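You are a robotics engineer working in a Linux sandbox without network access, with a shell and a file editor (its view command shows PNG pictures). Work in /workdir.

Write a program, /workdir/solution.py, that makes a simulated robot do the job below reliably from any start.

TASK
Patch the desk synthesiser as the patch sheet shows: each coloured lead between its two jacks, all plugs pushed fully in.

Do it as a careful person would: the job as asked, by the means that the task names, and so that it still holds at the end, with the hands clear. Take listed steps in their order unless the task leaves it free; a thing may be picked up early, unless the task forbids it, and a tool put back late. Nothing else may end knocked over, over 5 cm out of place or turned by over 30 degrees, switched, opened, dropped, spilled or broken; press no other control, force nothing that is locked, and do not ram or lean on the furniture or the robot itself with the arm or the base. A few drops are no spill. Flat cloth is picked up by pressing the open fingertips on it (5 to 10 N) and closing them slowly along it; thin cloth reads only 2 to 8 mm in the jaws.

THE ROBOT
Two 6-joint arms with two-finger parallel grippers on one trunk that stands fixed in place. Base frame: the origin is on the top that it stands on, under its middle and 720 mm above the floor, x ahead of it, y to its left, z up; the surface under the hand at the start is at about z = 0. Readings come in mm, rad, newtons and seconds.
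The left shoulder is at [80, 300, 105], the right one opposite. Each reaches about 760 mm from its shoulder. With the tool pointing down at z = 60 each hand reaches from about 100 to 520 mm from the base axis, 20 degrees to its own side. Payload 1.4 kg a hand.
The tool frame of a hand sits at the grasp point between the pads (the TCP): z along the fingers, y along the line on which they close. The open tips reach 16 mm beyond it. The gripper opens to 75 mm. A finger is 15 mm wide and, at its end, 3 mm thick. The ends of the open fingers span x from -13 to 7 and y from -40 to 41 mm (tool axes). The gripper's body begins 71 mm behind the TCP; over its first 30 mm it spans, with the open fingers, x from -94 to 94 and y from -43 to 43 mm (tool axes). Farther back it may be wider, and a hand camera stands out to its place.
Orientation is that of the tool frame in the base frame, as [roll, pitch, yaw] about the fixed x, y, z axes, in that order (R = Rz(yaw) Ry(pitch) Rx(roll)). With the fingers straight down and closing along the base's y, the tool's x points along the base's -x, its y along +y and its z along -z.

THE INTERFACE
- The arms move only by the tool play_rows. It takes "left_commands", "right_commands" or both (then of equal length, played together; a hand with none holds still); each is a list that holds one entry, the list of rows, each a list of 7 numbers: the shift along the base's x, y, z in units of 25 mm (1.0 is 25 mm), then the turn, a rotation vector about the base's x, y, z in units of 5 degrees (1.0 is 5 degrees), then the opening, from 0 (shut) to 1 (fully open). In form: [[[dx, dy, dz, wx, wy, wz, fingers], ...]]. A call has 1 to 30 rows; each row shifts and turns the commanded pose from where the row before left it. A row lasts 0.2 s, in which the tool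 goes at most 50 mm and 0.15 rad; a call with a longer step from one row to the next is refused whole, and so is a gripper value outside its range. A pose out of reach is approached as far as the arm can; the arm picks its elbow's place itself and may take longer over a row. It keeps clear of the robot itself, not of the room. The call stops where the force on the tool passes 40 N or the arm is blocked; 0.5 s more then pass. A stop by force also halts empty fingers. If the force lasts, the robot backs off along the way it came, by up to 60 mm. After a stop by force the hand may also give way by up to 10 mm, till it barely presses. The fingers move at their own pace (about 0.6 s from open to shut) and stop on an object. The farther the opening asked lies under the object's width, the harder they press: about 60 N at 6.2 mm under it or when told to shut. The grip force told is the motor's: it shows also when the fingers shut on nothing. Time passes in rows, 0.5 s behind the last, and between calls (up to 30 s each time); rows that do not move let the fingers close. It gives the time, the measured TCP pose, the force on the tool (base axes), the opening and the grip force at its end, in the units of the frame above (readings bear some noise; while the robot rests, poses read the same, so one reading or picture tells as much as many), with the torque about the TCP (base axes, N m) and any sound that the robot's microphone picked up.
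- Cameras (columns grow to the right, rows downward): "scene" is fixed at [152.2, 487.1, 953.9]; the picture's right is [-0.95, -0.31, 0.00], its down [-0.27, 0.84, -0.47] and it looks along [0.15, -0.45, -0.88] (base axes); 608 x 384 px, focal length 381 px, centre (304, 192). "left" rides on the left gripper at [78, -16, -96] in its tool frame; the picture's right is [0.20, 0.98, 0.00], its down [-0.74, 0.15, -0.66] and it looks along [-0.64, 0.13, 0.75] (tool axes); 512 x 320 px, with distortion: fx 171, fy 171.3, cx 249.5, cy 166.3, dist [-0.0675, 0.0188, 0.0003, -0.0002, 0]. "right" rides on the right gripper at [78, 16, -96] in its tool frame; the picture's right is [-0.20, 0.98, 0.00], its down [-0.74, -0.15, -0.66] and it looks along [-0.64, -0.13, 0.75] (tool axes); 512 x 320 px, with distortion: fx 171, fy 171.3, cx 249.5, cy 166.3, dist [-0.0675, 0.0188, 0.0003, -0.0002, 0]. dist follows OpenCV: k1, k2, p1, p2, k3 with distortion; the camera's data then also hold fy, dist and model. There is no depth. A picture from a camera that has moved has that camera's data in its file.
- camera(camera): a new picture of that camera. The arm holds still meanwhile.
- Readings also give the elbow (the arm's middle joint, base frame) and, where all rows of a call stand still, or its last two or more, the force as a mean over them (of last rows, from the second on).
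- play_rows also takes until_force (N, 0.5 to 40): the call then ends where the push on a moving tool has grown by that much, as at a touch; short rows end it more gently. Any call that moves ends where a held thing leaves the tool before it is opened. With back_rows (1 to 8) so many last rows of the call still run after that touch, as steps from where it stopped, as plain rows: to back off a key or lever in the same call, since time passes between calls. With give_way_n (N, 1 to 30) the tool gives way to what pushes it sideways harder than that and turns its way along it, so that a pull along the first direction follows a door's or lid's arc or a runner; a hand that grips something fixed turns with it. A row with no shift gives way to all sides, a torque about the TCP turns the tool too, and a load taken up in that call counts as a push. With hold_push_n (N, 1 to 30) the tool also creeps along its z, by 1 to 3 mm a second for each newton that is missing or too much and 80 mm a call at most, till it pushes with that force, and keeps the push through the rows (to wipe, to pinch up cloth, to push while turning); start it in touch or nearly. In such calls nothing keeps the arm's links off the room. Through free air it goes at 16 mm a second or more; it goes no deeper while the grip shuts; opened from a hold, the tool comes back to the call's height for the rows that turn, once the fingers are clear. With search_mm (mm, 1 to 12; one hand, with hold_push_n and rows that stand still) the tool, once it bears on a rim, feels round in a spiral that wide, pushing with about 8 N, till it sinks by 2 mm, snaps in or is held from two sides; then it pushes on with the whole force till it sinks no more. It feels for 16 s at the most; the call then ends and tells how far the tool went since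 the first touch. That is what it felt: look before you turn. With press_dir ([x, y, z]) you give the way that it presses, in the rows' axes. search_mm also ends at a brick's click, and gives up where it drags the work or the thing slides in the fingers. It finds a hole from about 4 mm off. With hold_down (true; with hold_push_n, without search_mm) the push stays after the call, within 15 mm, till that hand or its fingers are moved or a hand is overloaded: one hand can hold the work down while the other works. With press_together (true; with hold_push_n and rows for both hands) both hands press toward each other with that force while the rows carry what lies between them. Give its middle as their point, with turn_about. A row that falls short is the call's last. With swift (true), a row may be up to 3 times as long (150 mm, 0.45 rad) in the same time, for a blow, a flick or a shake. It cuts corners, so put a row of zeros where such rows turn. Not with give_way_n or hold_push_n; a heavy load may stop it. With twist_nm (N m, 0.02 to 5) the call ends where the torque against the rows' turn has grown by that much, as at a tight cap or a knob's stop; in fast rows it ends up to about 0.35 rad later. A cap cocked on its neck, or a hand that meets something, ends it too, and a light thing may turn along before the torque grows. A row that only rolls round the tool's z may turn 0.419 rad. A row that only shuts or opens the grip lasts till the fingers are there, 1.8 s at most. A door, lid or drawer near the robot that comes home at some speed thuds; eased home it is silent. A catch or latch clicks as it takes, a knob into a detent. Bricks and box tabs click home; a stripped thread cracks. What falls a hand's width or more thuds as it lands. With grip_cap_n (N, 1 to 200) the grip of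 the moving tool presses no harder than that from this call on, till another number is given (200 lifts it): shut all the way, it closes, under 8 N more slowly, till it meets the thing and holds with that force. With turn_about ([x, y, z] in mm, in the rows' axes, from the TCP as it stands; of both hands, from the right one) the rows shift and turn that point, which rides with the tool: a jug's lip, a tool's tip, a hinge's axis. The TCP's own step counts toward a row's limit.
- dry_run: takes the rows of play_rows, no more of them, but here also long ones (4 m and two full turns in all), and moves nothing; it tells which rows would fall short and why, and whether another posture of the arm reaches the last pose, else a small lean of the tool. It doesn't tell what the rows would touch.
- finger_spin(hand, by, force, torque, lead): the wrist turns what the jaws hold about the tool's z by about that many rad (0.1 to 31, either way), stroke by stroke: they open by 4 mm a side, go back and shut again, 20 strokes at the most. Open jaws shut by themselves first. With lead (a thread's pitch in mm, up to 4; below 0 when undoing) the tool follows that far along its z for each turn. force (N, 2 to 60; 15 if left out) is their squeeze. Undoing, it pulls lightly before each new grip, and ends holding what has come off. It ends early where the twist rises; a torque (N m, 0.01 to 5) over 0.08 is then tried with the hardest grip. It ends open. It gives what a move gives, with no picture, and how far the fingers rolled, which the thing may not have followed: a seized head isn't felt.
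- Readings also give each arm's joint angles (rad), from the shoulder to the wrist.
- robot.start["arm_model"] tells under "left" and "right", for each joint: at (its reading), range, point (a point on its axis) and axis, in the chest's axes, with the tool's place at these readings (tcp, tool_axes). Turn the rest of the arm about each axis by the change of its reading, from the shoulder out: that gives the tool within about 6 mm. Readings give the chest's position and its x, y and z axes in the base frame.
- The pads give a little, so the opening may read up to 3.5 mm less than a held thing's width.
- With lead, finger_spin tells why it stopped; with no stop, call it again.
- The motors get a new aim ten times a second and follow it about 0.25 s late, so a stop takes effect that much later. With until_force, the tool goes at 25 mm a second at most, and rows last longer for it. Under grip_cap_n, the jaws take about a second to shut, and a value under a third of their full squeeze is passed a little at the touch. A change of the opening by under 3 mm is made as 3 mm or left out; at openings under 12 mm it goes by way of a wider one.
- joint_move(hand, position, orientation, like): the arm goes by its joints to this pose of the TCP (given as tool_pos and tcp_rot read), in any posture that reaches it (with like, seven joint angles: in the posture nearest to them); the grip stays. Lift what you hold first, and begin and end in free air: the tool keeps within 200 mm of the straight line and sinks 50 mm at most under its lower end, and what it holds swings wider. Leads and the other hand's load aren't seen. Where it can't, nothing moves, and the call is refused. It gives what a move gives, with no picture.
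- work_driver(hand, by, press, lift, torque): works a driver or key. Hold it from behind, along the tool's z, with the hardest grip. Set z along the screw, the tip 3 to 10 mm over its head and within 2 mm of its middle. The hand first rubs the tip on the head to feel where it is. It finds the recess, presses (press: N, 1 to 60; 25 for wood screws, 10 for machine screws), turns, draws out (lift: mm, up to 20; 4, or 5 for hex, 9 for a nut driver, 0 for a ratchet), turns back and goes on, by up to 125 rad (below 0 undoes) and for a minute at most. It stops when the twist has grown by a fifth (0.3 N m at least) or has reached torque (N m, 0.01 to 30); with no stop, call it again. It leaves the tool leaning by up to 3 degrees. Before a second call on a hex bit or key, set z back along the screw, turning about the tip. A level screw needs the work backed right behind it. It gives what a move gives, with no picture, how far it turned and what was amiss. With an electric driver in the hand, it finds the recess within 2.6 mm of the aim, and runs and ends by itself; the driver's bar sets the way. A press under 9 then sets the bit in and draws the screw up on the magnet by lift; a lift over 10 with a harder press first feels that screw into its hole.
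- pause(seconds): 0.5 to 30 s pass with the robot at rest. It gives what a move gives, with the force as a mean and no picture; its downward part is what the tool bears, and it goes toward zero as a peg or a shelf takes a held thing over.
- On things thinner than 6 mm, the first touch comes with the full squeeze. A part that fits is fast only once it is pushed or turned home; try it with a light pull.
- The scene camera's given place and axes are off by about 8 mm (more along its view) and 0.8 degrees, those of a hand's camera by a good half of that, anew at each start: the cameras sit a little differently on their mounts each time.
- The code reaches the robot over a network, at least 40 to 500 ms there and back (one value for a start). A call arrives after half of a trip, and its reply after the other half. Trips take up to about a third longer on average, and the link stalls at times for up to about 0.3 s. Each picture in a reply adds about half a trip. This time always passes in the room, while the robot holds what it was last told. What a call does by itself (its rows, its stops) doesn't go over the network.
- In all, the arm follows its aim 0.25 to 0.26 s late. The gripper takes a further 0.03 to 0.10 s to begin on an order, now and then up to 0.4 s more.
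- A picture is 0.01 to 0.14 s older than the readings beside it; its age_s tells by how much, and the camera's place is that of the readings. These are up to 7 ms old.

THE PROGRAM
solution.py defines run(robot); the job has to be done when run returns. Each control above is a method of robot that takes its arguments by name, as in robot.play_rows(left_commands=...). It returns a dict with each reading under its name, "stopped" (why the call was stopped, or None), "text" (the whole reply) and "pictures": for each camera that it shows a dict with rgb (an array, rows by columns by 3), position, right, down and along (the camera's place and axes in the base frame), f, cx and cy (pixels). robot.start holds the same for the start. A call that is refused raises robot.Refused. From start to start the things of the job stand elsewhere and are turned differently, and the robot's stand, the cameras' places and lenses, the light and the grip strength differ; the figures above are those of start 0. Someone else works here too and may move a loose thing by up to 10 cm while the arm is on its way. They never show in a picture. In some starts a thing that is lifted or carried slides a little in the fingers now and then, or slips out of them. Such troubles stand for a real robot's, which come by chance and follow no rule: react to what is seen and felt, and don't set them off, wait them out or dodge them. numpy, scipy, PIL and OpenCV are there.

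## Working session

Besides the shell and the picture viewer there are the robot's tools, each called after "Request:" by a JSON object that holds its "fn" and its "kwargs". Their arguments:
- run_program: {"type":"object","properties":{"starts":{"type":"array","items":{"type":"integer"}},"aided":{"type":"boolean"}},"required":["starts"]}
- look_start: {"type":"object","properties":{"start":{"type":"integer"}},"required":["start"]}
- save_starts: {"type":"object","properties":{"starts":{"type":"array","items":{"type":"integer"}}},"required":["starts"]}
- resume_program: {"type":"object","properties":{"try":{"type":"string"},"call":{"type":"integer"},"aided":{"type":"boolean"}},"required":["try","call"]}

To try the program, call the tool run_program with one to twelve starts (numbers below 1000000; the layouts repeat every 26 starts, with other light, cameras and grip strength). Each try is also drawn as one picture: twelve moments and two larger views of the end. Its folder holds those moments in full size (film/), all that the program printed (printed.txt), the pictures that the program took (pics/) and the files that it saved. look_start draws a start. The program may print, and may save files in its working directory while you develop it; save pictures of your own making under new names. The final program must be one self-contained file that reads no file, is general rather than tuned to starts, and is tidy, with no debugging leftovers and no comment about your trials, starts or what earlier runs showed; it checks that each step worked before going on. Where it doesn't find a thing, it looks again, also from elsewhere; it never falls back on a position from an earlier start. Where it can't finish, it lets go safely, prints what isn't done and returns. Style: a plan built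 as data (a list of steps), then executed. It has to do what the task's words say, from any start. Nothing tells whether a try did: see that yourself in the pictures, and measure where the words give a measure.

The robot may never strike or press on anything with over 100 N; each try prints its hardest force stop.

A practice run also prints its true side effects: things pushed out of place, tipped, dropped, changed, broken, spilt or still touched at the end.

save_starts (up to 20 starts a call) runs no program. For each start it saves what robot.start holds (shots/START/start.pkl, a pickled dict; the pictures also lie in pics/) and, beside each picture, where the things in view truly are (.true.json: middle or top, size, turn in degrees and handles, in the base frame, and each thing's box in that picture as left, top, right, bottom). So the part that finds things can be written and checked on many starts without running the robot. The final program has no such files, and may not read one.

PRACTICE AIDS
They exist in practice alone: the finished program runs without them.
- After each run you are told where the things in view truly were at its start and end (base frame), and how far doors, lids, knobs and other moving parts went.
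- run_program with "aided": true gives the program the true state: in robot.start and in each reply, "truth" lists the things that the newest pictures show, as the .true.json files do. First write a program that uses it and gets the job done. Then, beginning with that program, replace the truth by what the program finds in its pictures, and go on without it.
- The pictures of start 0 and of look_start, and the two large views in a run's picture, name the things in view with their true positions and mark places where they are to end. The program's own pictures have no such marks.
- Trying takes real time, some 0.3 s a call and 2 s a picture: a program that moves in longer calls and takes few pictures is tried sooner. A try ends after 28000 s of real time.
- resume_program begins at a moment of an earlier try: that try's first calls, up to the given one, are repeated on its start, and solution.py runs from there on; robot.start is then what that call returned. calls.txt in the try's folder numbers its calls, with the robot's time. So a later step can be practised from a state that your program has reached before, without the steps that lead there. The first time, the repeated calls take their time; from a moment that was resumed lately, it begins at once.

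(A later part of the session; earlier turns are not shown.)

View /workdir/tmp/a.png

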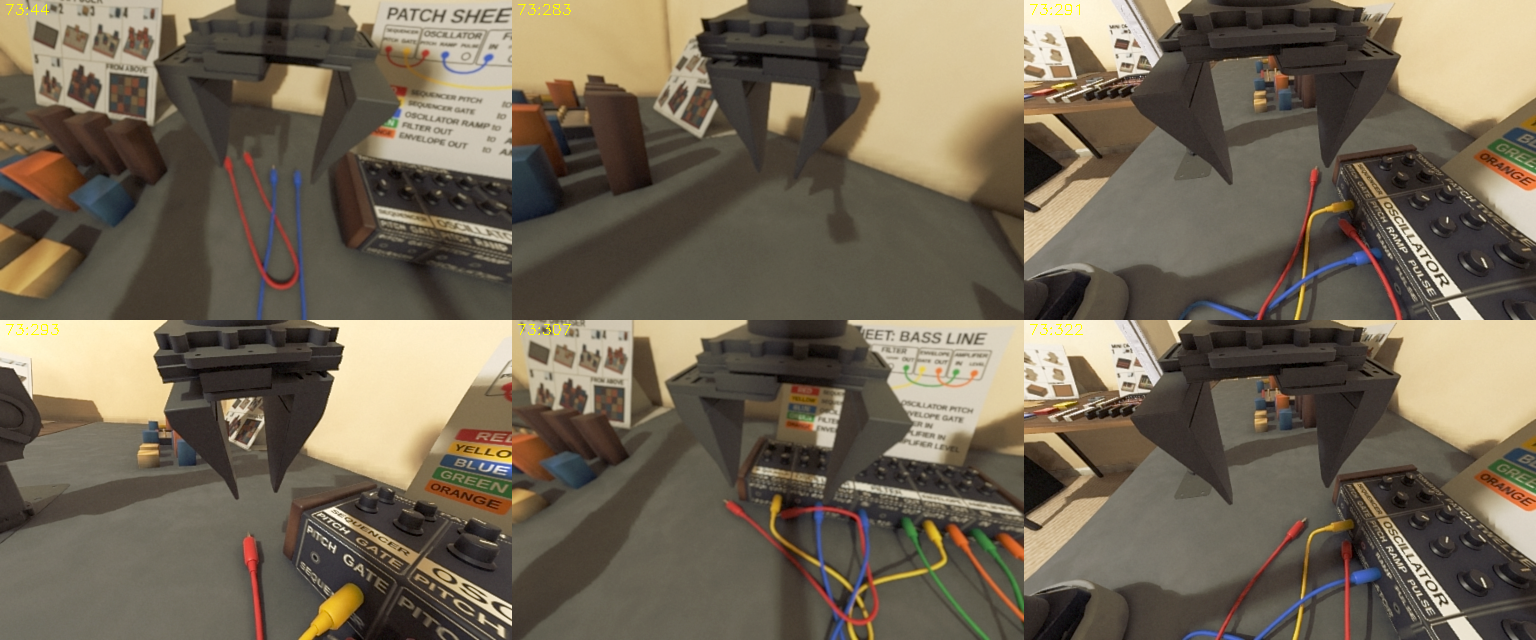

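```bash
cd /workdir && wc -l src/*.py && cat src/00_head.py src/60_arm.py
```

```text
   13 src/00_head.py
  120 src/10_geometry.py
  140 src/20_panel.py
   29 src/30_fingers.py
  250 src/40_plugs.py
   42 src/45_sheet.py
   61 src/50_chain.py
  201 src/60_arm.py
  177 src/70_bench.py
  106 src/75_insertion.py
  675 src/80_job.py
   48 src/90_run.py
 1862 total
"""Patches the desk synthesiser as its patch sheet shows."""

import math
from collections import Counter, namedtuple
from functools import lru_cache
from itertools import product

import cv2
import numpy as np
from PIL import Image, ImageDraw, ImageFont
from scipy import ndimage
from scipy.optimize import least_squares, minimize
from scipy.spatial.transform import Rotation
# ---------------------------------------------------------------- moving an arm

class Trouble(Exception):
    """A step did not work."""


# What the readings may be off by (mm, rad).
ERROR_SPREAD = np.r_[0.012, 0.015, 0.015, 0.05, 0.05, 0.05,  # each joint's zero
                     [0.004] * 3, [0.01] * 3,                # its sag per N m
                     4, 4, 7, [0.008] * 3,                   # the camera's place on the hand
                     10, 4, 3, 0.008, 0.015, 0.001,          # the arm's foot
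                     3, 2, 3]                                # the hand's place on the wrist

Sighting = namedtuple("Sighting", "view joints camera")


class Arm:
    """One arm with its hand and camera. Poses are true poses, as far as the calibration knows them."""

    def __init__(self, robot, side):
        start = robot.start
        self.robot, self.side = robot, side
        self.outward = 1 if side == "left" else -1
        self.chain = Chain(start["arm_model"][side], pose(np.array(start["chest axes"]).T, start["chest position"]))
        self.errors = np.zeros(len(ERROR_SPREAD))
        self.tips, self.fits = [], []
        self.take(start)
        self.aim, self.slack = self.reading, np.eye(4)
        self.fingers = min(self.opening, FULL_OPENING)
        self.told_mount = inverse(self.reading) @ View(start["pictures"][side]).told

    def take(self, reply):
        side = self.side
        self.reading = pose(Rotation.from_euler("xyz", reply[f"{side}_tcp_rot"]).as_matrix(), reply[f"{side}_tool_pos"])
        self.joints = self.joints_at(self.reading, np.array(reply[f"{side}_joint angles"])[self.chain.used])
        self.opening, self.clock = reply[f"{side}_opening"], reply["clock"]
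        self.force = np.array(reply[f"{side}_wrist_force"], float)

    def joints_at(self, reading, guess):
        joints = self.chain.solve(reading, guess)
        return guess if joints is None else joints

    def joint_errors(self, joints):
        return self.errors[:6] + self.errors[6:12] * self.chain.weight(joints)

    def true_pose(self, joints):
        return self.foot @ self.chain.forward(joints + self.joint_errors(joints)) @ pose(None, self.errors[24:])

    @property
    def foot(self):
        return pose(None, self.chain.points[0]) @ nudge(self.errors[18:24]) @ pose(None, -self.chain.points[0])

    @property
    def mount(self):
        return self.told_mount @ nudge(self.errors[12:18])

    @property
    def holds_plug(self):
        return 9 < self.opening < 13

    @property
    def tool(self):
        return self.true_pose(self.joints)

    def joints_for(self, goal):
        """The joint readings at which the tool truly has the given pose, or None."""
        guess = self.chain.rest.copy()
        bearing = heading_of(carry(goal, (0, 0, -130)) - self.chain.points[0])
        guess[0], guess[5] = math.radians(-bearing), math.radians(wrap(bearing + 90 - heading_of(goal[:3, 1])))
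        joints = self.chain.solve(inverse(self.foot) @ goal @ pose(None, -self.errors[24:]), guess)
        return None if joints is None else joints - self.joint_errors(joints - self.joint_errors(joints))

    def foot_distance(self, point):
        """How far (mm) a point is from the upright axis of this arm's foot or its twin's, whichever is nearer."""
        x, y, _ = self.chain.points[0]
        return math.hypot(point[0] - x, abs(point[1]) - abs(y))

    def reaches(self, *goals):
        """Whether the poses leave room in the joints, and between the hand and the arms' feet or the trunk."""
        for goal in goals:
            camera, tcp = carry(goal, [self.told_mount[:3, 3], (0, 0, 0)])
            at_foot = any(point[2] < self.chain.points[0][2] + above and self.foot_distance(point) < gap
                          for point, above, gap in ((camera, 135, 104), (tcp, 40, 122)))
            if at_foot or math.hypot(*camera[:2]) < 110 or self.chain.room(self.joints_for(goal)) < 0.1:
                return False
        return True

    def reading_for(self, goal):
        joints = self.joints_for(goal)
        if self.chain.room(joints) < 0:
            raise Trouble(f"the {self.side} hand can't reach {np.round(goal[:3, 3])}")
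        return self.chain.forward(joints)

    def play(self, aims):
        """Leads the commanded pose through the given ones, a row each. Gives the sounds heard."""
        heard = ""
        for first in range(0, len(aims), 30):
            path = [self.aim] + aims[first:first + 30]
            rows = [[*((aim[:3, 3] - last[:3, 3]) / 25).tolist(), *(np.degrees(turn_between(last, aim)) / 5).tolist(),
                     float(self.fingers / FULL_OPENING)] for last, aim in zip(path, path[1:])]
            try:
                reply = self.robot.play_rows(**{f"{self.side}_commands": [rows]})
            except self.robot.Refused as refusal:
                raise Trouble(f"a move of the {self.side} arm was refused: {refusal}") from refusal
            self.take(reply)
            stop = reply["stopped"] or next((key for key in reply if "out of reach" in key), None)
            if stop:
                self.take(self.robot.pause(seconds=1.0))
                self.aim = self.reading
                raise Trouble(f"the {self.side} arm was stopped: {stop}")
            self.aim = path[-1]
            heard += str(reply.get("heard") or "")
        return heard

    def lead_through(self, aims, step):
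        """Plays straight stretches from aim to aim, at the given length (mm) a row."""
        path = [self.aim]
        for aim in aims:
            last = path[-1]
            shift, turn = aim[:3, 3] - last[:3, 3], turn_between(last, aim)
            count = max(1, math.ceil(np.linalg.norm(shift) / step), math.ceil(np.linalg.norm(turn) / 0.12))
            path += [pose(cv2.Rodrigues(turn * part)[0] @ last[:3, :3], last[:3, 3] + shift * part)
                     for part in np.arange(1, count + 1) / count]
        return self.play(path[1:] + path[-1:] * 2)

    def travel(self, *goals, step=35):
        """Goes through free air by way of the given poses. Wide turns go the way round that the joints allow."""
        aims, joints = [self.aim], self.joints
        for goal in goals:
            aim, joints, before = self.reading_for(goal), self.joints_for(goal), joints
            if np.linalg.norm(turn_between(aims[-1], aim)) > 1.2:
                aims.append(pose(self.chain.forward((before + joints) / 2)[:3, :3], (aims[-1] + aim)[:3, 3] / 2))
            aims.append(aim)
        self.lead_through(aims[1:], step)
        if apart(self.aim, self.reading) > 22:
            self.relax()
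            raise Trouble(f"the {self.side} arm fell short of {np.round(goals[-1][:3, 3])}")

    def relax(self):
        """Takes the command back to where the hand is, so that it presses on nothing."""
        if apart(self.aim, self.reading) > 15:
            self.lead_through([self.reading], 10)
        if apart(self.aim, self.reading) > 15:
            self.aim = self.reading

    def shift(self, goal, step=8):
        """Moves the command by what the tool lacks to the goal."""
        self.lead_through([self.reading_for(goal) @ inverse(self.reading) @ self.aim], step)

    def pressing(self, goal, force, at):
        """The command, beyond the goal, at which the soft joints rest at the goal and put a force through a point."""
        joints = self.joints_for(goal)
        if joints is None:
            raise Trouble(f"the {self.side} hand can't press there")
        return self.chain.forward(joints + self.chain.torques(joints, force, at) / JOINT_STIFFNESS) @ self.slack

    def note_slack(self):
        """Remembers how far the hand rests from its command, so that pressing starts without a jump."""
        self.slack = inverse(self.reading) @ self.aim
        return self.slack

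    def grip(self, opening):
        self.fingers = opening
        self.play([self.aim] * 2)

    def look(self):
        view = View(self.robot.camera(camera=self.side)["pictures"][self.side])
        return Sighting(view, self.joints, self.tool @ self.mount)


def calibrate(arms, panel):
    """Fits the arms' errors to their views of the panel and of their fingertips.

    Gives the panel's pose and the largest misfit of a view (in units of its expected scatter).
    """
    scatter = np.diag(np.repeat([0.7, 0.004], 3) ** 2)
    views = [(arm, joints, inverse(fit.camera),
              np.linalg.inv(np.linalg.cholesky(np.linalg.inv(fit.information + np.eye(6) * 1e-4) + scatter)))
             for arm in arms for joints, fit in arm.fits]
    spread = np.r_[100, 100, 0.3, np.tile(ERROR_SPREAD, len(arms))]

    def placed(values):
        return panel @ nudge([values[0], values[1], 0, 0, 0, values[2]])

    def misfit(scaled):
        values = scaled * spread
        for arm, errors in zip(arms, np.split(values[3:], len(arms))):
            arm.errors = errors
        to_panel = inverse(placed(values))
        parts = [whiten @ twist_of(seen @ to_panel @ arm.true_pose(joints) @ arm.mount)
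                 for arm, joints, seen, whiten in views]
        for arm in arms:
            for view, point, pixel in arm.tips:
                off = (view.project(carry(inverse(arm.mount), point)) - pixel) / 0.4
                parts.append(off / (1 + off @ off / 9) ** 0.4)
        return np.concatenate(parts + [scaled])

    best = least_squares(misfit, np.r_[0, 0, 0, np.concatenate([arm.errors for arm in arms])] / spread,
                         method="lm", ftol=1e-3).x
    worst = np.linalg.norm(misfit(best)[:6 * len(views)].reshape(-1, 6), axis=1).max(initial=0)
    return placed(best * spread), worst
```

```bash
cd /workdir && cat src/80_job.py
```

```text
# ---------------------------------------------------------------- handling the leads

# For each lean of the fingers (degrees), how far (mm) the plug's middle lies ahead of the TCP.
# The first two keep the fingers off the panel when the plug is home; with the others it is only moved elsewhere.
GRIP_AHEAD = {28: 8.0, 21: 9.5, 12: 3.5, 2: 0.5}
LEAN, INSERTING_LEANS = 28, (28, 21)
PANEL_OPENING = 24.0
HOVER, CARRY_HEIGHT = 55.0, 105.0
SURE_SCORE = 0.8
POKES = 6
SLIDING_WAY = np.array([1, 0, 0.22])  # how a plug mostly shifts in the fingers, in its own frame
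WORK_HALF_WIDTH = 400.0              # farther from the panel's middle, other things may stand on the desk
CORD_BEND, CORD_SPAN = 150.0, 300.0  # from a plug to the bend of its cord, and to its other plug at the most
CORD_REACH = 420.0                   # from a plug in its jack, along the slack cord, to the other plug at the most
HOME_WITHIN, UNSNAPPED = 2.0, 6.0    # how far (mm) a plug may seem to stand out, and where it rests before the snap
AWKWARD = 7.0                        # the cost of a grasp from which on it may be better to drag the plug by its cord
TIME_LIMIT = 2400.0

Grasp = namedtuple("Grasp", "arm flipped lean roll askew opening", defaults=(0, 0, GRIP_OPENING))
Choice = namedtuple("Choice", "cost plug grasp jack", defaults=(None, None, None))
Drag = namedtuple("Drag", "cost plug stretch grasp shift", defaults=(None, None, None, None))


def cheapest(options, surcharge, best):
    """The option that costs least with its surcharge, or the best so far. Surcharges are only worked out as needed."""
    for option in sorted(options, key=lambda option: option.cost):
        if option.cost < best.cost:
            cost = option.cost + surcharge(option, best.cost - option.cost)
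            if cost < best.cost:
                best = option._replace(cost=cost)
    return best


def lowest_tip(tool, opening):
    return carry(tool, [fingertip(side, opening) for side in (1, -1)])[:, 2].min()


def grasp_pose(plug, grasp):
    """The hand's pose with its fingertips on the desk, either side of a lying plug or stretch of cord."""
    ahead = 0 if grasp.flipped else GRIP_AHEAD[grasp.lean]
    tool = pose(hand_axes(180 * grasp.flipped + grasp.askew, grasp.lean), (-ahead, 0, 0))
    tool = at_height(tool, -PLUG_RADIUS - lowest_tip(tool, 0))
    tool = plug.place @ nudge([0, plug.aside, 0, math.radians(grasp.roll), 0, 0]) @ tool
    return moved(tool, (0, 0, -lowest_tip(tool, grasp.opening)))


def usual_hold(lean=LEAN):
    """The place of a plug in the tool frame when all has gone as planned."""
    return inverse(grasp_pose(Plug(None, lying(0, 0, 0)), Grasp(None, False, lean))) @ lying(0, 0, 0)


def between_fingers(held):
    """A plug's place in the tool frame once the flat pads have lined it up."""
    axis = unit(held[:3, 0] * (1, 0, 1))
    across = np.array([0.0, np.sign(held[1, 1]), 0.0])
    return pose(np.column_stack([axis, across, np.cross(axis, across)]), held[:3, 3] * (1, 0, 1))


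def alike(plug, other):
    return apart(plug.place, other.place) < 15 and plug.place[:3, 0] @ other.place[:3, 0] > 0.9


def trailing(drag, stiffness=1.0):
    """Where a dragged plug comes to rest: behind the hand on a limp cord, carried sideways more on a stiff one."""
    start, held_at = drag.plug.place[:3, 3], drag.stretch.place[:3, 3]
    point, span = start, math.dist(start, held_at)
    for hand in held_at + np.outer(np.linspace(0, 1, 9), drag.shift):
        point = hand + min(span, math.dist(point, hand)) * unit(point - hand)
    point = point + stiffness * min(45 / span, 0.7) * (start + drag.shift - point)
    return lying(*point[:2], heading_of(point - held_at - drag.shift))


class Job(Bench):
    """Finds the plugs, and takes them to their jacks."""

    def __init__(self, robot):
        super().__init__(robot)
        self.loose = []     # the plugs seen on the desk
        self.tried = []     # places and grasps of earlier picks
        self.poked = {}     # jack: the colour that was last aimed at it
        self.firm = set()   # jacks whose plug snapped, or went no farther
        self.home = {}      # jack: how far its plug seemed to stand out when it was found to be fully in
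        self.drags = Counter()
        self.troubled = False

    @property
    def late(self):
        return max(arm.clock for arm in self.arms) > TIME_LIMIT

    # Finding plugs.

    def viewpoints(self):
        """Poses that show the desk: round the synthesiser, and last toward the other arm's foot."""
        spots = ((-10, 320, 0), (110, 330, 0), (-80, 130, 0), (-90, 300, 35), (-170, 130, 0), (20, 360, 40), (-150, 220, -40))
        for arm in self.arms:
            for frame, x, y, heading in [(self.panel, *spot) for spot in spots] + [(np.eye(4), 220, -60, -95)]:
                for lean, height in ((10, 140), (22, 140), (30, 120)):
                    goal = frame @ hand_pose(x, arm.outward * y, height, arm.outward * heading, lean)
                    if arm.reaches(goal) and self.clearance(goal, FULL_OPENING) > 20:
                        yield arm, goal
                        break

    def is_loose(self, plug, eye):
        """False for what only seems to lie on the desk: a plug in its jack, or something on the case or the sheet."""
        sight = unit(plug.place[:3, 3] - eye)
        for jack, colour in self.seated.items():
            offset = (self.panel @ jack_place(jack, PIN_LENGTH))[:3, 3] - eye
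            if colour == plug.colour and np.linalg.norm(np.cross(offset, sight)) < 14:
                return False
        return self.room_at(np.linspace(plug.place[:3, 3], eye, 40)) > -2

    def spot_plugs(self, arm, colours, reach=300):
        """Looks from where the hand is, and updates what is known of the loose plugs. Gives the picture and its plugs."""
        sighting = arm.look()
        picture = PlugPicture(sighting)
        found = [plug for plug in picture.find(colours, arm.tool[:3, 3], reach) if self.is_loose(plug, picture.eye)]
        note('plugs',found=[tuple(p) for p in found],camera=sighting.camera,panel=self.panel,seated=dict(self.seated))
        dbg(arm.side,'sees',*['%s%.2f/%.2f%+d(%d,%d,%d)'%(p.colour[0],p.score,p.clutter,p.aside,*p.place[:2,3],heading_of(p.place[:3,0])) for p in found])
        for colour in colours:
            fresh = [plug for plug in found if plug.colour == colour and plug.score > SURE_SCORE]
            older = [plug for plug in self.loose if plug.colour == colour
                     and all(apart(plug.place, other.place) > 20 for other in fresh)]
            count = 2 - list(self.seated.values()).count(colour)
            self.loose = [plug for plug in self.loose if plug.colour != colour] + (fresh + older)[:count]
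        return picture, found

    def viewpoints_near(self, place):
        return sorted(self.viewpoints(), key=lambda view: apart(view[1] @ pose(None, (-20, 0, 100)), place))

    def visit(self, arm, goal):
        self.use(arm)
        self.rise(arm, CARRY_HEIGHT)
        arm.fingers = FULL_OPENING
        arm.travel(goal)

    def survey(self):
        """Looks over the desk until both plugs of every colour are known."""
        viewpoints = list(self.viewpoints())
        per_arm = [[view for view in viewpoints if view[0] is arm] for arm in self.arms[::-1]]
        for arm, goal in [view for start in (0, 2) for views in per_arm for view in views[start:start + 2]]:
            if all(sum(plug.colour == colour for plug in self.loose) == 2 for colour in self.patch):
                return
            self.visit(arm, goal)
            self.spot_plugs(arm, self.patch)

    def search(self, colour, jack):
        """Looks for loose plugs of the colour, first where one was last seen.

        An unclear one counts only near the synthesiser, and only after two views have agreed on it or all have failed.
        """
        hints = [plug.place for plug in self.loose if plug.colour == colour] or [self.panel @ jack_place(jack, -60)]
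        unclear = []
        for arm, goal in self.viewpoints_near(hints[0]):
            self.visit(arm, goal)
            _, found = self.spot_plugs(arm, [colour])
            clear = [plug for plug in found if plug.score > SURE_SCORE]
            found = [plug for plug in found if self.sideways(plug.place) < WORK_HALF_WIDTH]
            agreed = [plug for plug in found if any(alike(plug, other) for other in unclear) and not self.grasps_tried(plug)]
            if clear or agreed:
                return clear or agreed
            unclear += found
        if not unclear:
            raise Trouble(f"no {colour} plug was found")
        return unclear

    # Choosing how to take a plug.

    def jack_roll(self, arm, jack, lean=LEAN):
        """The least roll with which the hand can put a plug into the jack, or None."""
        for roll in (0, 10, -10, 20, -20, 30, -30):
            goals = [self.panel @ jack_place(jack, depth, roll) @ inverse(usual_hold(lean))
                     for depth in (-STAND_OFF, PIN_LENGTH + 25)]
            if arm.reaches(*goals, at_height(goals[0], CARRY_HEIGHT)):
                return roll
        return None

    def jack_for(self, arm, jack):
        """Where an arm takes a plug: to its jack, else to a spare one for the other arm to take over, else None."""
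        if self.jack_roll(arm, jack) is not None:
            return jack
        taken = set(self.seated).union(*self.patch.values())
        spares = sorted(set(range(len(JACK_NAMES))) - taken, key=lambda spare: abs(spare - jack))
        return next((spare for spare in spares if all(self.jack_roll(other, spare) is not None for other in self.arms)), None)

    def grasp_gap(self, plug, grasp):
        """How far (mm) the hand stays from other things in a grasp. Minus infinity rules the grasp out."""
        poses = [moved(grasp_pose(plug, grasp), (0, 0, up)) for up in (0, HOVER)]
        gap = min(self.clearance(tool, grasp.opening) for tool in poses)
        return gap if gap > 3 and grasp.arm.reaches(*poses) else -math.inf

    def crowding(self, choice, _):
        return min(self.grasp_gap(choice.plug, choice.grasp) - 12, 0) ** 2 / 36

    def grasps_tried(self, plug):
        return [grasp for place, grasp in self.tried if apart(place, plug.place) < 15]

    def targets(self, jack):
        """For each arm and lean with which a plug can go straight into a jack: that jack, and what it costs."""
        targets = {}
        for arm, lean in product(self.arms, INSERTING_LEANS):
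            target = self.jack_for(arm, jack)
            roll = None if target is None else self.jack_roll(arm, target, lean)
            if roll is not None:
                targets[arm, False, lean] = target, abs(roll) / 25 + 3 * (target != jack) + 0.5 * (lean != LEAN)
        return targets

    def choose(self, plugs, targets, limit=math.inf):
        """The plug and the grasp that promise the least trouble.

        The plug nearer to the case goes first, since the cord would drag it against the case.
        """
        inner = min(plugs, key=lambda plug: self.case_distance(plug.place[:3, 3]))
        options = []
        for plug in plugs:
            earlier = self.grasps_tried(plug)
            own = 10 * plug.clutter + 20 * max(SURE_SCORE - plug.score, 0) + 2 * len(earlier) + 0.6 * (plug is not inner)
            for arm, flipped, lean, roll in product(self.arms, (False, True), GRIP_AHEAD, (0, 12, -12, 24, -24)):
                grasp = Grasp(arm, flipped, lean, roll)
                target, onward = targets.get((arm, flipped, lean), (None, 4))
                cost = (own + onward + earlier.count(grasp) + (roll / 18) ** 2 + 2 * flipped + (LEAN - lean) / 20
                        - arm.outward * plug.place[1, 3] / 1000)
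                options.append(Choice(cost, plug, grasp, target))
        return cheapest(options, self.crowding, Choice(limit))

    # Picking up and laying down.

    def hover(self, plug, grasp):
        """Brings the open hand above a plug or stretch of cord, ready for a grasp."""
        arm, goal = grasp.arm, moved(grasp_pose(plug, grasp), (0, 0, HOVER))
        self.tried.append((plug.place, grasp))
        self.use(arm)
        self.rise(arm, CARRY_HEIGHT)
        arm.fingers = grasp.opening
        arm.travel(*[each for each in (at_height(goal, CARRY_HEIGHT), goal) if arm.reaches(each)])

    def touch_down(self, arm, goal):
        """Lowers the hand until the desk stops it."""
        arm.shift(moved(goal, (0, 0, 13)))
        if arm.tool[2, 3] - goal[2, 3] < 26:
            arm.note_slack()
            for deeper, lag in ((0, 7), (7, 4), (12, 4)):
                arm.lead_through([arm.reading_for(moved(goal, (0, 0, -deeper))) @ arm.slack], 5)
                if arm.tool[2, 3] - goal[2, 3] + deeper > lag:
                    break
        dbg('touch',lowest_tip(arm.tool,arm.opening),arm.force)
        if lowest_tip(arm.tool, arm.opening) > 6.5:
            raise Trouble(f"something is in the {arm.side} fingers' way")

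    def close_on(self, plug, grasp):
        """Sets the fingertips on the desk either side of a plug or cord and closes them. Gives the desk's height there."""
        arm, goal = grasp.arm, grasp_pose(plug, grasp)
        self.touch_down(arm, goal)
        if np.any(np.abs((arm.tool[:3, 3] - goal[:3, 3]) @ plug.place[:3, :2]) > (3, 4)):
            arm.shift(moved(arm.tool, (0, 0, 10)))
            self.touch_down(arm, goal)
        desk = np.clip(lowest_tip(arm.tool, arm.opening), -2, 2)
        dbg('down',(arm.tool[:3, 3] - goal[:3, 3]) @ plug.place[:3, :3],desk)
        if abs(grasp.roll) > 15:  # the lower fingertip leaves the desk as it closes
            arm.grip(min(17, grasp.opening))
            arm.lead_through([moved(arm.aim, (0, 0, -4))], 5)
        arm.grip(0)
        return desk

    def forget(self, plug):
        """Drops a plug from those known to lie on the desk. The lead's other plug may have moved with it."""
        self.loose = [other._replace(score=0) if other.colour == plug.colour else other for other in self.loose
                      if other.colour != plug.colour or apart(other.place, plug.place) > 9]

    def pick(self, plug, grasp):
        """Takes a plug off the desk. Gives its place in the tool frame, or None if it doesn't lie as thought."""
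        arm = grasp.arm
        self.hover(plug, grasp)
        picture, found = self.spot_plugs(arm, [plug.colour], 130)
        near = min((other for other in found if alike(plug, other)), default=None,
                   key=lambda other: other.clutter - other.score)
        if near is None:
            self.loose = [other for other in self.loose if apart(other.place, plug.place) > 9]
        if near is None or near.clutter > max(plug.clutter + 0.2, 0.5) or self.grasp_gap(near, grasp) < 0:
            return None
        height = self.close_on(near, grasp) + 1  # the closing pads lift the plug a little
        self.forget(near)
        if not arm.holds_plug:
            raise Trouble(f"the fingers closed to {arm.opening} mm, not on the {plug.colour} plug")
< truncated lines 284-397 >
...)) @ nudge([0, 0, 0, 0, -up / 350, 0]) for up in (higher, 100)]
            route = [moved(at_height(start, CARRY_HEIGHT), 0.25 * (lane - start)[:3, 3] * (1, 1, 0)),
                     next((each for each in lanes if arm.reaches(each)), lane)] + route
        self.carry_by(arm, colour, route, 22)

    def laying_spots(self, here, plug):
        """Places for a held plug at which its cord trails behind it, with the heading that the cord favours."""
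        tether = self.tether(plug.colour)
        bend = carry(plug.place, (-CORD_BEND, 0, 0))
        if tether is not None:
            bend = (here + tether) / 2 - CORD_BEND * self.panel[:3, 0]
        elif math.dist(bend[:2], here[:2]) > CORD_BEND:
            bend = here + CORD_BEND * unit(bend - here)
        own_y = carry(inverse(self.panel), here)[1]
        spots = []
        for x, y in product(range(-190, 111, 30), range(-330, 331, 30)):
            point = carry(self.panel, (x, y, PLUG_RADIUS))
            if (self.case_distance(point) > 65 and math.dist(point[:2], bend[:2]) > 0.6 * CORD_BEND
                    and (x < -60 or y * own_y > CASE_HALF_WIDTH ** 2)
                    and (tether is None or math.dist(point, tether) < CORD_SPAN)):
                natural = heading_of(point - bend)
                for turn in (0, 25, -25, 50, -50, 80, -80):
                    cost = (abs(turn) / 25 + (wrap(natural + turn) / 55) ** 2 + math.dist(point, here) / 150
                            + sum(apart(place, pose(None, point)) < 40 for place, _ in self.tried))
                    spots.append((cost, lying(*point[:2], natural + turn), lying(*point[:2], natural)))
        return sorted(spots, key=lambda spot: spot[0])

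    def lay_down(self, arm, plug, held, jack):
        """Lays a held plug on a clear spot from which a hand can take it straight to its jack."""
        takers = [Grasp(other, False, LEAN) for other in self.arms if self.jack_for(other, jack) is not None]
        usable = []
        for cost, place, natural in self.laying_spots((arm.tool @ held)[:3, 3], plug):
            tool = place @ inverse(held)
            if len(usable) == 12 or cost > 12:
                break
            if self.clearance(tool, GRIP_OPENING) > 10 and arm.reaches(tool, at_height(tool, CARRY_HEIGHT)) and any(
                    all(self.grasp_gap(Plug(plug.colour, each), grasp) > 15 for each in (place, natural)) for grasp in takers):
                usable.append((cost, place, tool))
        if not usable:
            raise Trouble(f"there is no spot to lay the {plug.colour} plug down")
        self.carry_to(arm, plug.colour, usable[0][2])
        picture = PlugPicture(arm.look())
        _, place, tool = min(usable, key=lambda spot: spot[0] + 30 * picture.leads(carry(spot[1], PLUG_ROOM)).mean())
        dbg('lay',place[:2,3],heading_of(place[:3,0]))
        arm.travel(at_height(tool, CARRY_HEIGHT), moved(tool, (0, 0, 25)), step=20)
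        arm.shift(moved(tool, (0, 0, -1)))
        arm.grip(GRIP_OPENING)
        arm.travel(moved(tool, (0, 0, HOVER)), step=15)
        self.loose.insert(0, Plug(plug.colour, place))

    # Inserting.

    def check_hold(self, arm, colour, held, picture):
        """The plug's place in the fingers as the picture shows it, or None where it has slid too far."""
        place = arm.tool @ held
        upward = np.cross(unit(place[:3, 3] - picture.eye), place[:3, 1])
        (up, aside), score = picture.fit(colour, lambda values: moved(place, values @ [upward, place[:3, 1]]),
                                         np.zeros(2), (1.5, 1), np.array([3, 0.7]), rear_only=True)
        fitted = held @ pose(None, up * SLIDING_WAY / (upward @ place[:3, :3] @ SLIDING_WAY))
        dbg('hold',np.array([up,aside]),score,arm.opening)
        note('hold',held=held,fit=fitted,mount=arm.mount,tool=arm.tool,colour=colour)
        return fitted if score > 0.7 and abs(up) < 4.5 and abs(aside) < 2 else None

    def release(self, insertion):
        """Eases off, opens and lifts the fingers clear of the plug."""
        arm = insertion.arm
        insertion.ease()
        arm.grip(PANEL_OPENING)
        arm.travel(insertion.clear_of(arm.tool), at_height(insertion.goal(-STAND_OFF), CARRY_HEIGHT), step=15)

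    def insert(self, arm, colour, held, jack):
        """Takes the held plug to its jack and pushes it in. Tells whether it got in."""
        lean = min(INSERTING_LEANS, key=lambda lean: np.linalg.norm(usual_hold(lean)[:3, 0] - held[:3, 0]))
        roll = self.jack_roll(arm, jack, lean)
        if roll is None:
            return False
        insertion = Insertion(arm, held, jack, roll, self.panel)
        self.carry_to(arm, colour, insertion.goal(-STAND_OFF))
        _, insertion.panel = self.sight_panel(arm)
        above = at_height(insertion.goal(-STAND_OFF), CARRY_HEIGHT)
        arm.travel(*[above] * (apart(above, arm.tool) > 15), insertion.goal(-STAND_OFF), step=15)
        sighting, insertion.panel = self.sight_panel(arm)
        insertion.held = self.check_hold(arm, colour, held, PlugPicture(sighting))
        while insertion.held is not None and arm.holds_plug and len(insertion.misses) < POKES:
            self.poked[jack] = self.seated[jack] = colour
            snapped = insertion.steer(likeliest_hole(insertion.misses)) and insertion.poke()
            if not snapped:
                _, panel = self.sight_panel(arm)
                dbg('stuck',insertion.tip(panel),insertion.force)
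                if insertion.tip(panel)[0] < 5:
                    insertion.back_off(panel)
                    del self.seated[jack]
                    _, insertion.panel = self.sight_panel(arm)
                    continue
            if insertion.push_home(18, 21, snapped=snapped):
                self.firm.add(jack)
            self.release(insertion)
            return True
        if not arm.holds_plug:
            raise Trouble(f"the {colour} plug slipped out of the fingers")
        return False

    def vacate(self, jack):
        self.seated.pop(jack, None)
        self.firm.discard(jack)
        self.home.pop(jack, None)

    def grip_in_jack(self, arm, jack, out):
        """Grips the plug that stands so far (mm) out of a jack."""
        self.look_at_jack(arm, jack, 0)
        insertion = Insertion(arm, usual_hold(), jack, self.jack_roll(arm, jack) or 0, self.sight_panel(arm)[1])
        arm.travel(insertion.clear_of(insertion.goal(PIN_LENGTH - out)), step=15)
        _, insertion.panel = self.sight_panel(arm)
        for _ in range(2):
            arm.shift(insertion.goal(PIN_LENGTH - out))
        arm.grip(0)
        arm.note_slack()
        _, insertion.panel = self.sight_panel(arm)
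        insertion.held = between_fingers(inverse(arm.tool) @ insertion.panel @ jack_place(jack, PIN_LENGTH - out))
        dbg('gripped',arm.opening,insertion.held[:3,3],usual_hold()[:3,3])
        if not arm.holds_plug:
            if arm.opening < 9:
                self.vacate(jack)
                self.poked.pop(jack, None)
            self.release(insertion)
            raise Trouble(f"the fingers found no plug in {JACK_NAMES[jack]}")
        return insertion

    def reseat(self, jack, out):
        """Pushes home a plug that stands out of its jack. One that is past the snap needs less force."""
        insertion = self.grip_in_jack(self.arm_for(jack), jack, out)
        insertion.push_home(*(15, 18, 21, 24)[:1 if jack in self.firm and out < UNSNAPPED - 1.5 else 4])
        self.firm.add(jack)
        self.release(insertion)

    def replug(self, old, out, jack):
        """Takes a plug out of a jack and puts it into the same or another one."""
        arm, colour = self.arm_for(jack), self.seated[old]
        insertion = self.grip_in_jack(arm, old, out)
        if not insertion.pull_out():
            self.release(insertion)
            raise Trouble(f"the plug didn't come out of {JACK_NAMES[old]}")
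        self.vacate(old)
        self.poked.pop(old, None)
        if not self.insert(arm, colour, insertion.held, jack):
            self.lay_down(arm, Plug(colour, arm.tool @ insertion.held), insertion.held, jack)

    # Checking.

    def arm_for(self, jack):
        arms = [arm for arm in self.arms if self.jack_roll(arm, jack) is not None]
        if not arms:
            raise Trouble(f"no hand reaches {JACK_NAMES[jack]}")
        return max(arms, key=lambda arm: arm.outward * carry(self.panel, jack_point(jack))[1])

    def look_at_jack(self, arm, jack, aside):
        """Brings the hand above the jack, or so far (mm) to the arm's own side of that."""
        self.use(arm)
        self.rise(arm, CARRY_HEIGHT)
        place = jack_place(jack, -STAND_OFF, self.jack_roll(arm, jack) or 0, (arm.outward * aside, 0))
        goal = at_height(self.panel @ place @ inverse(usual_hold()), CARRY_HEIGHT)
        arm.fingers = PANEL_OPENING
        if apart(goal, arm.tool) > 10 and arm.reaches(goal):
            arm.travel(goal)

    def seating(self, picture, panel, jack):
        """How far (mm) the jack's plug stands out: infinite if it is gone, None if the picture doesn't tell."""
        colour = self.seated[jack]

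        def placing(values):
            return panel @ jack_place(jack, PIN_LENGTH - values[0], 0, (values[1], 0))

        fits = [picture.fit(colour, placing, np.array([out, 0.0]), (3, 1), np.array([10, 1])) for out in (0, 8)]
        values, score = max(fits, key=lambda fit: fit[1])
        dbg('seating',jack,values,score)
        if score > 0.78 and abs(values[1]) < 3:
            return values[0]
        body = carry(placing((0, 0)), patch_of(range(-13, 0), range(-4, 5), 0))
        return math.inf if picture.sample(picture.maps[colour], body, 1).mean() < 0.15 else None

    def inspect(self, arm, jacks):
        """What one picture from where the hand is tells of the jacks' plugs."""
        sighting, panel = self.sight_panel(arm)
        picture = PlugPicture(sighting)
        return [self.seating(picture, panel, jack) for jack in jacks]

    def stands_out(self, jack):
        """How far (mm) a jack's plug stands out, infinite if it is gone. Looks from more sides where needed."""
        arm = self.busy if self.jack_roll(self.busy, jack) is not None else self.arm_for(jack)
        verdicts = []
        for aside in (0, 40, -30):
            self.look_at_jack(arm, jack, aside)
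            verdicts += self.inspect(arm, [jack])
            if verdicts[-1] not in (None, math.inf):
                return verdicts[-1]
        return math.inf if verdicts.count(math.inf) > 1 else 0 if jack in self.firm else UNSNAPPED

    def check_all(self):
        """Looks along the panel and forgets that a plug is home where it doesn't look so."""
        for first in range(0, len(JACK_NAMES), 3):
            jacks = [jack for jack in range(first, first + 3) if jack in self.home]
            if jacks:
                arm = self.arm_for(first + 1)
                self.look_at_jack(arm, first + 1, 0)
                for jack, out in zip(jacks, self.inspect(arm, jacks)):
                    allowed = max(HOME_WITHIN, self.home[jack] + 0.7)
                    if (out is None or out > allowed) and self.stands_out(jack) > allowed:
                        del self.home[jack]

    # Putting it together.

    def fetch(self, colour, jack):
        """Takes a plug off the desk and puts it into a jack, or else moves it to where it is easier to take."""
        plugs = [plug for plug in self.loose if plug.colour == colour and plug.score > SURE_SCORE
                 and len(self.grasps_tried(plug)) < 3] or self.search(colour, jack)
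        cost, plug, grasp, target = self.choose(plugs, self.targets(jack))
        clearest = max(plugs, key=lambda plug: plug.score - 0.05 * len(self.grasps_tried(plug)))
        if cost > AWKWARD + self.drags[colour] and self.drag(plug or clearest, jack, cost):
            return
        if plug is None:
            raise Trouble(f"no hand can take the {colour} plug")
        dbg('take',colour,plug.place[:2,3],heading_of(plug.place[:3,0]),grasp.arm.side,grasp[1:],cost,target)
        held = self.pick(plug, grasp)
        if held is not None:
            self.lift(grasp.arm, plug)
            if target is None or not self.insert(grasp.arm, colour, held, target):
                self.lay_down(grasp.arm, plug, held, jack)

    def connect(self, colour, jack):
        """Looks and acts in turn until a plug of the colour is seen to be home in the jack."""
        self.seated.update({other: colour for other in self.poked if self.poked[other] == colour
                            and (other == jack or other not in self.patch[colour])})
        pushes = 0
        for _ in range(8):
            spares = [other for other in self.seated if self.seated[other] == colour and other not in self.patch[colour]]
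            now = next((other for other in [jack] + spares if other in self.seated), None)
            out = math.inf if now is None else self.stands_out(now)
            if now == jack and out <= HOME_WITHIN + min(pushes, 1):
                self.home[jack] = out
                return
            if self.late:
                break
            if now is None:
                self.fetch(colour, jack)
            elif out == math.inf:
                self.vacate(now)
            elif now == jack and pushes < 2:
                pushes += 1
                self.reseat(jack, out)
            else:
                pushes = 0
                self.replug(now, out, jack)
        raise Trouble(f"the {colour} plug didn't go into {JACK_NAMES[jack]}")

    def let_go(self):
        """After a trouble: stops pressing, sets down what a hand carries, opens it and lifts it."""
        self.troubled = False
        for arm in self.arms:
            arm.relax()
            low = at_height(arm.tool, 25)
            if arm.holds_plug and arm.tool[2, 3] > 60 and self.clearance(low, GRIP_OPENING) > 5 and arm.reaches(low):
                arm.travel(low, step=15)
            if arm.fingers < PANEL_OPENING:
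                arm.grip(PANEL_OPENING)
            self.rise(arm, CARRY_HEIGHT)
            arm.aim = arm.reading

    def connections(self):
        """The colours and jacks in a good order: leads that lie near the panel and uncovered first."""
        def rank(colour):
            plugs = [plug for plug in self.loose if plug.colour == colour]
            return min((10 * max(plug.clutter - 0.15, 0) + (2 - len(plugs)) / 4
                        + math.dist(plug.place[:3, 3], carry(self.panel, (-100, 0, 0))) / 500 for plug in plugs), default=3)

        order = []
        for colour in sorted(self.patch, key=rank):
            side = sum(carry(inverse(self.panel), plug.place[:3, 3])[1] for plug in self.loose if plug.colour == colour)
            order += [(colour, jack) for jack in sorted(self.patch[colour], reverse=bool(side < 0))]
        return [(colour, jack) for colour, jack in order if jack not in self.home]
```

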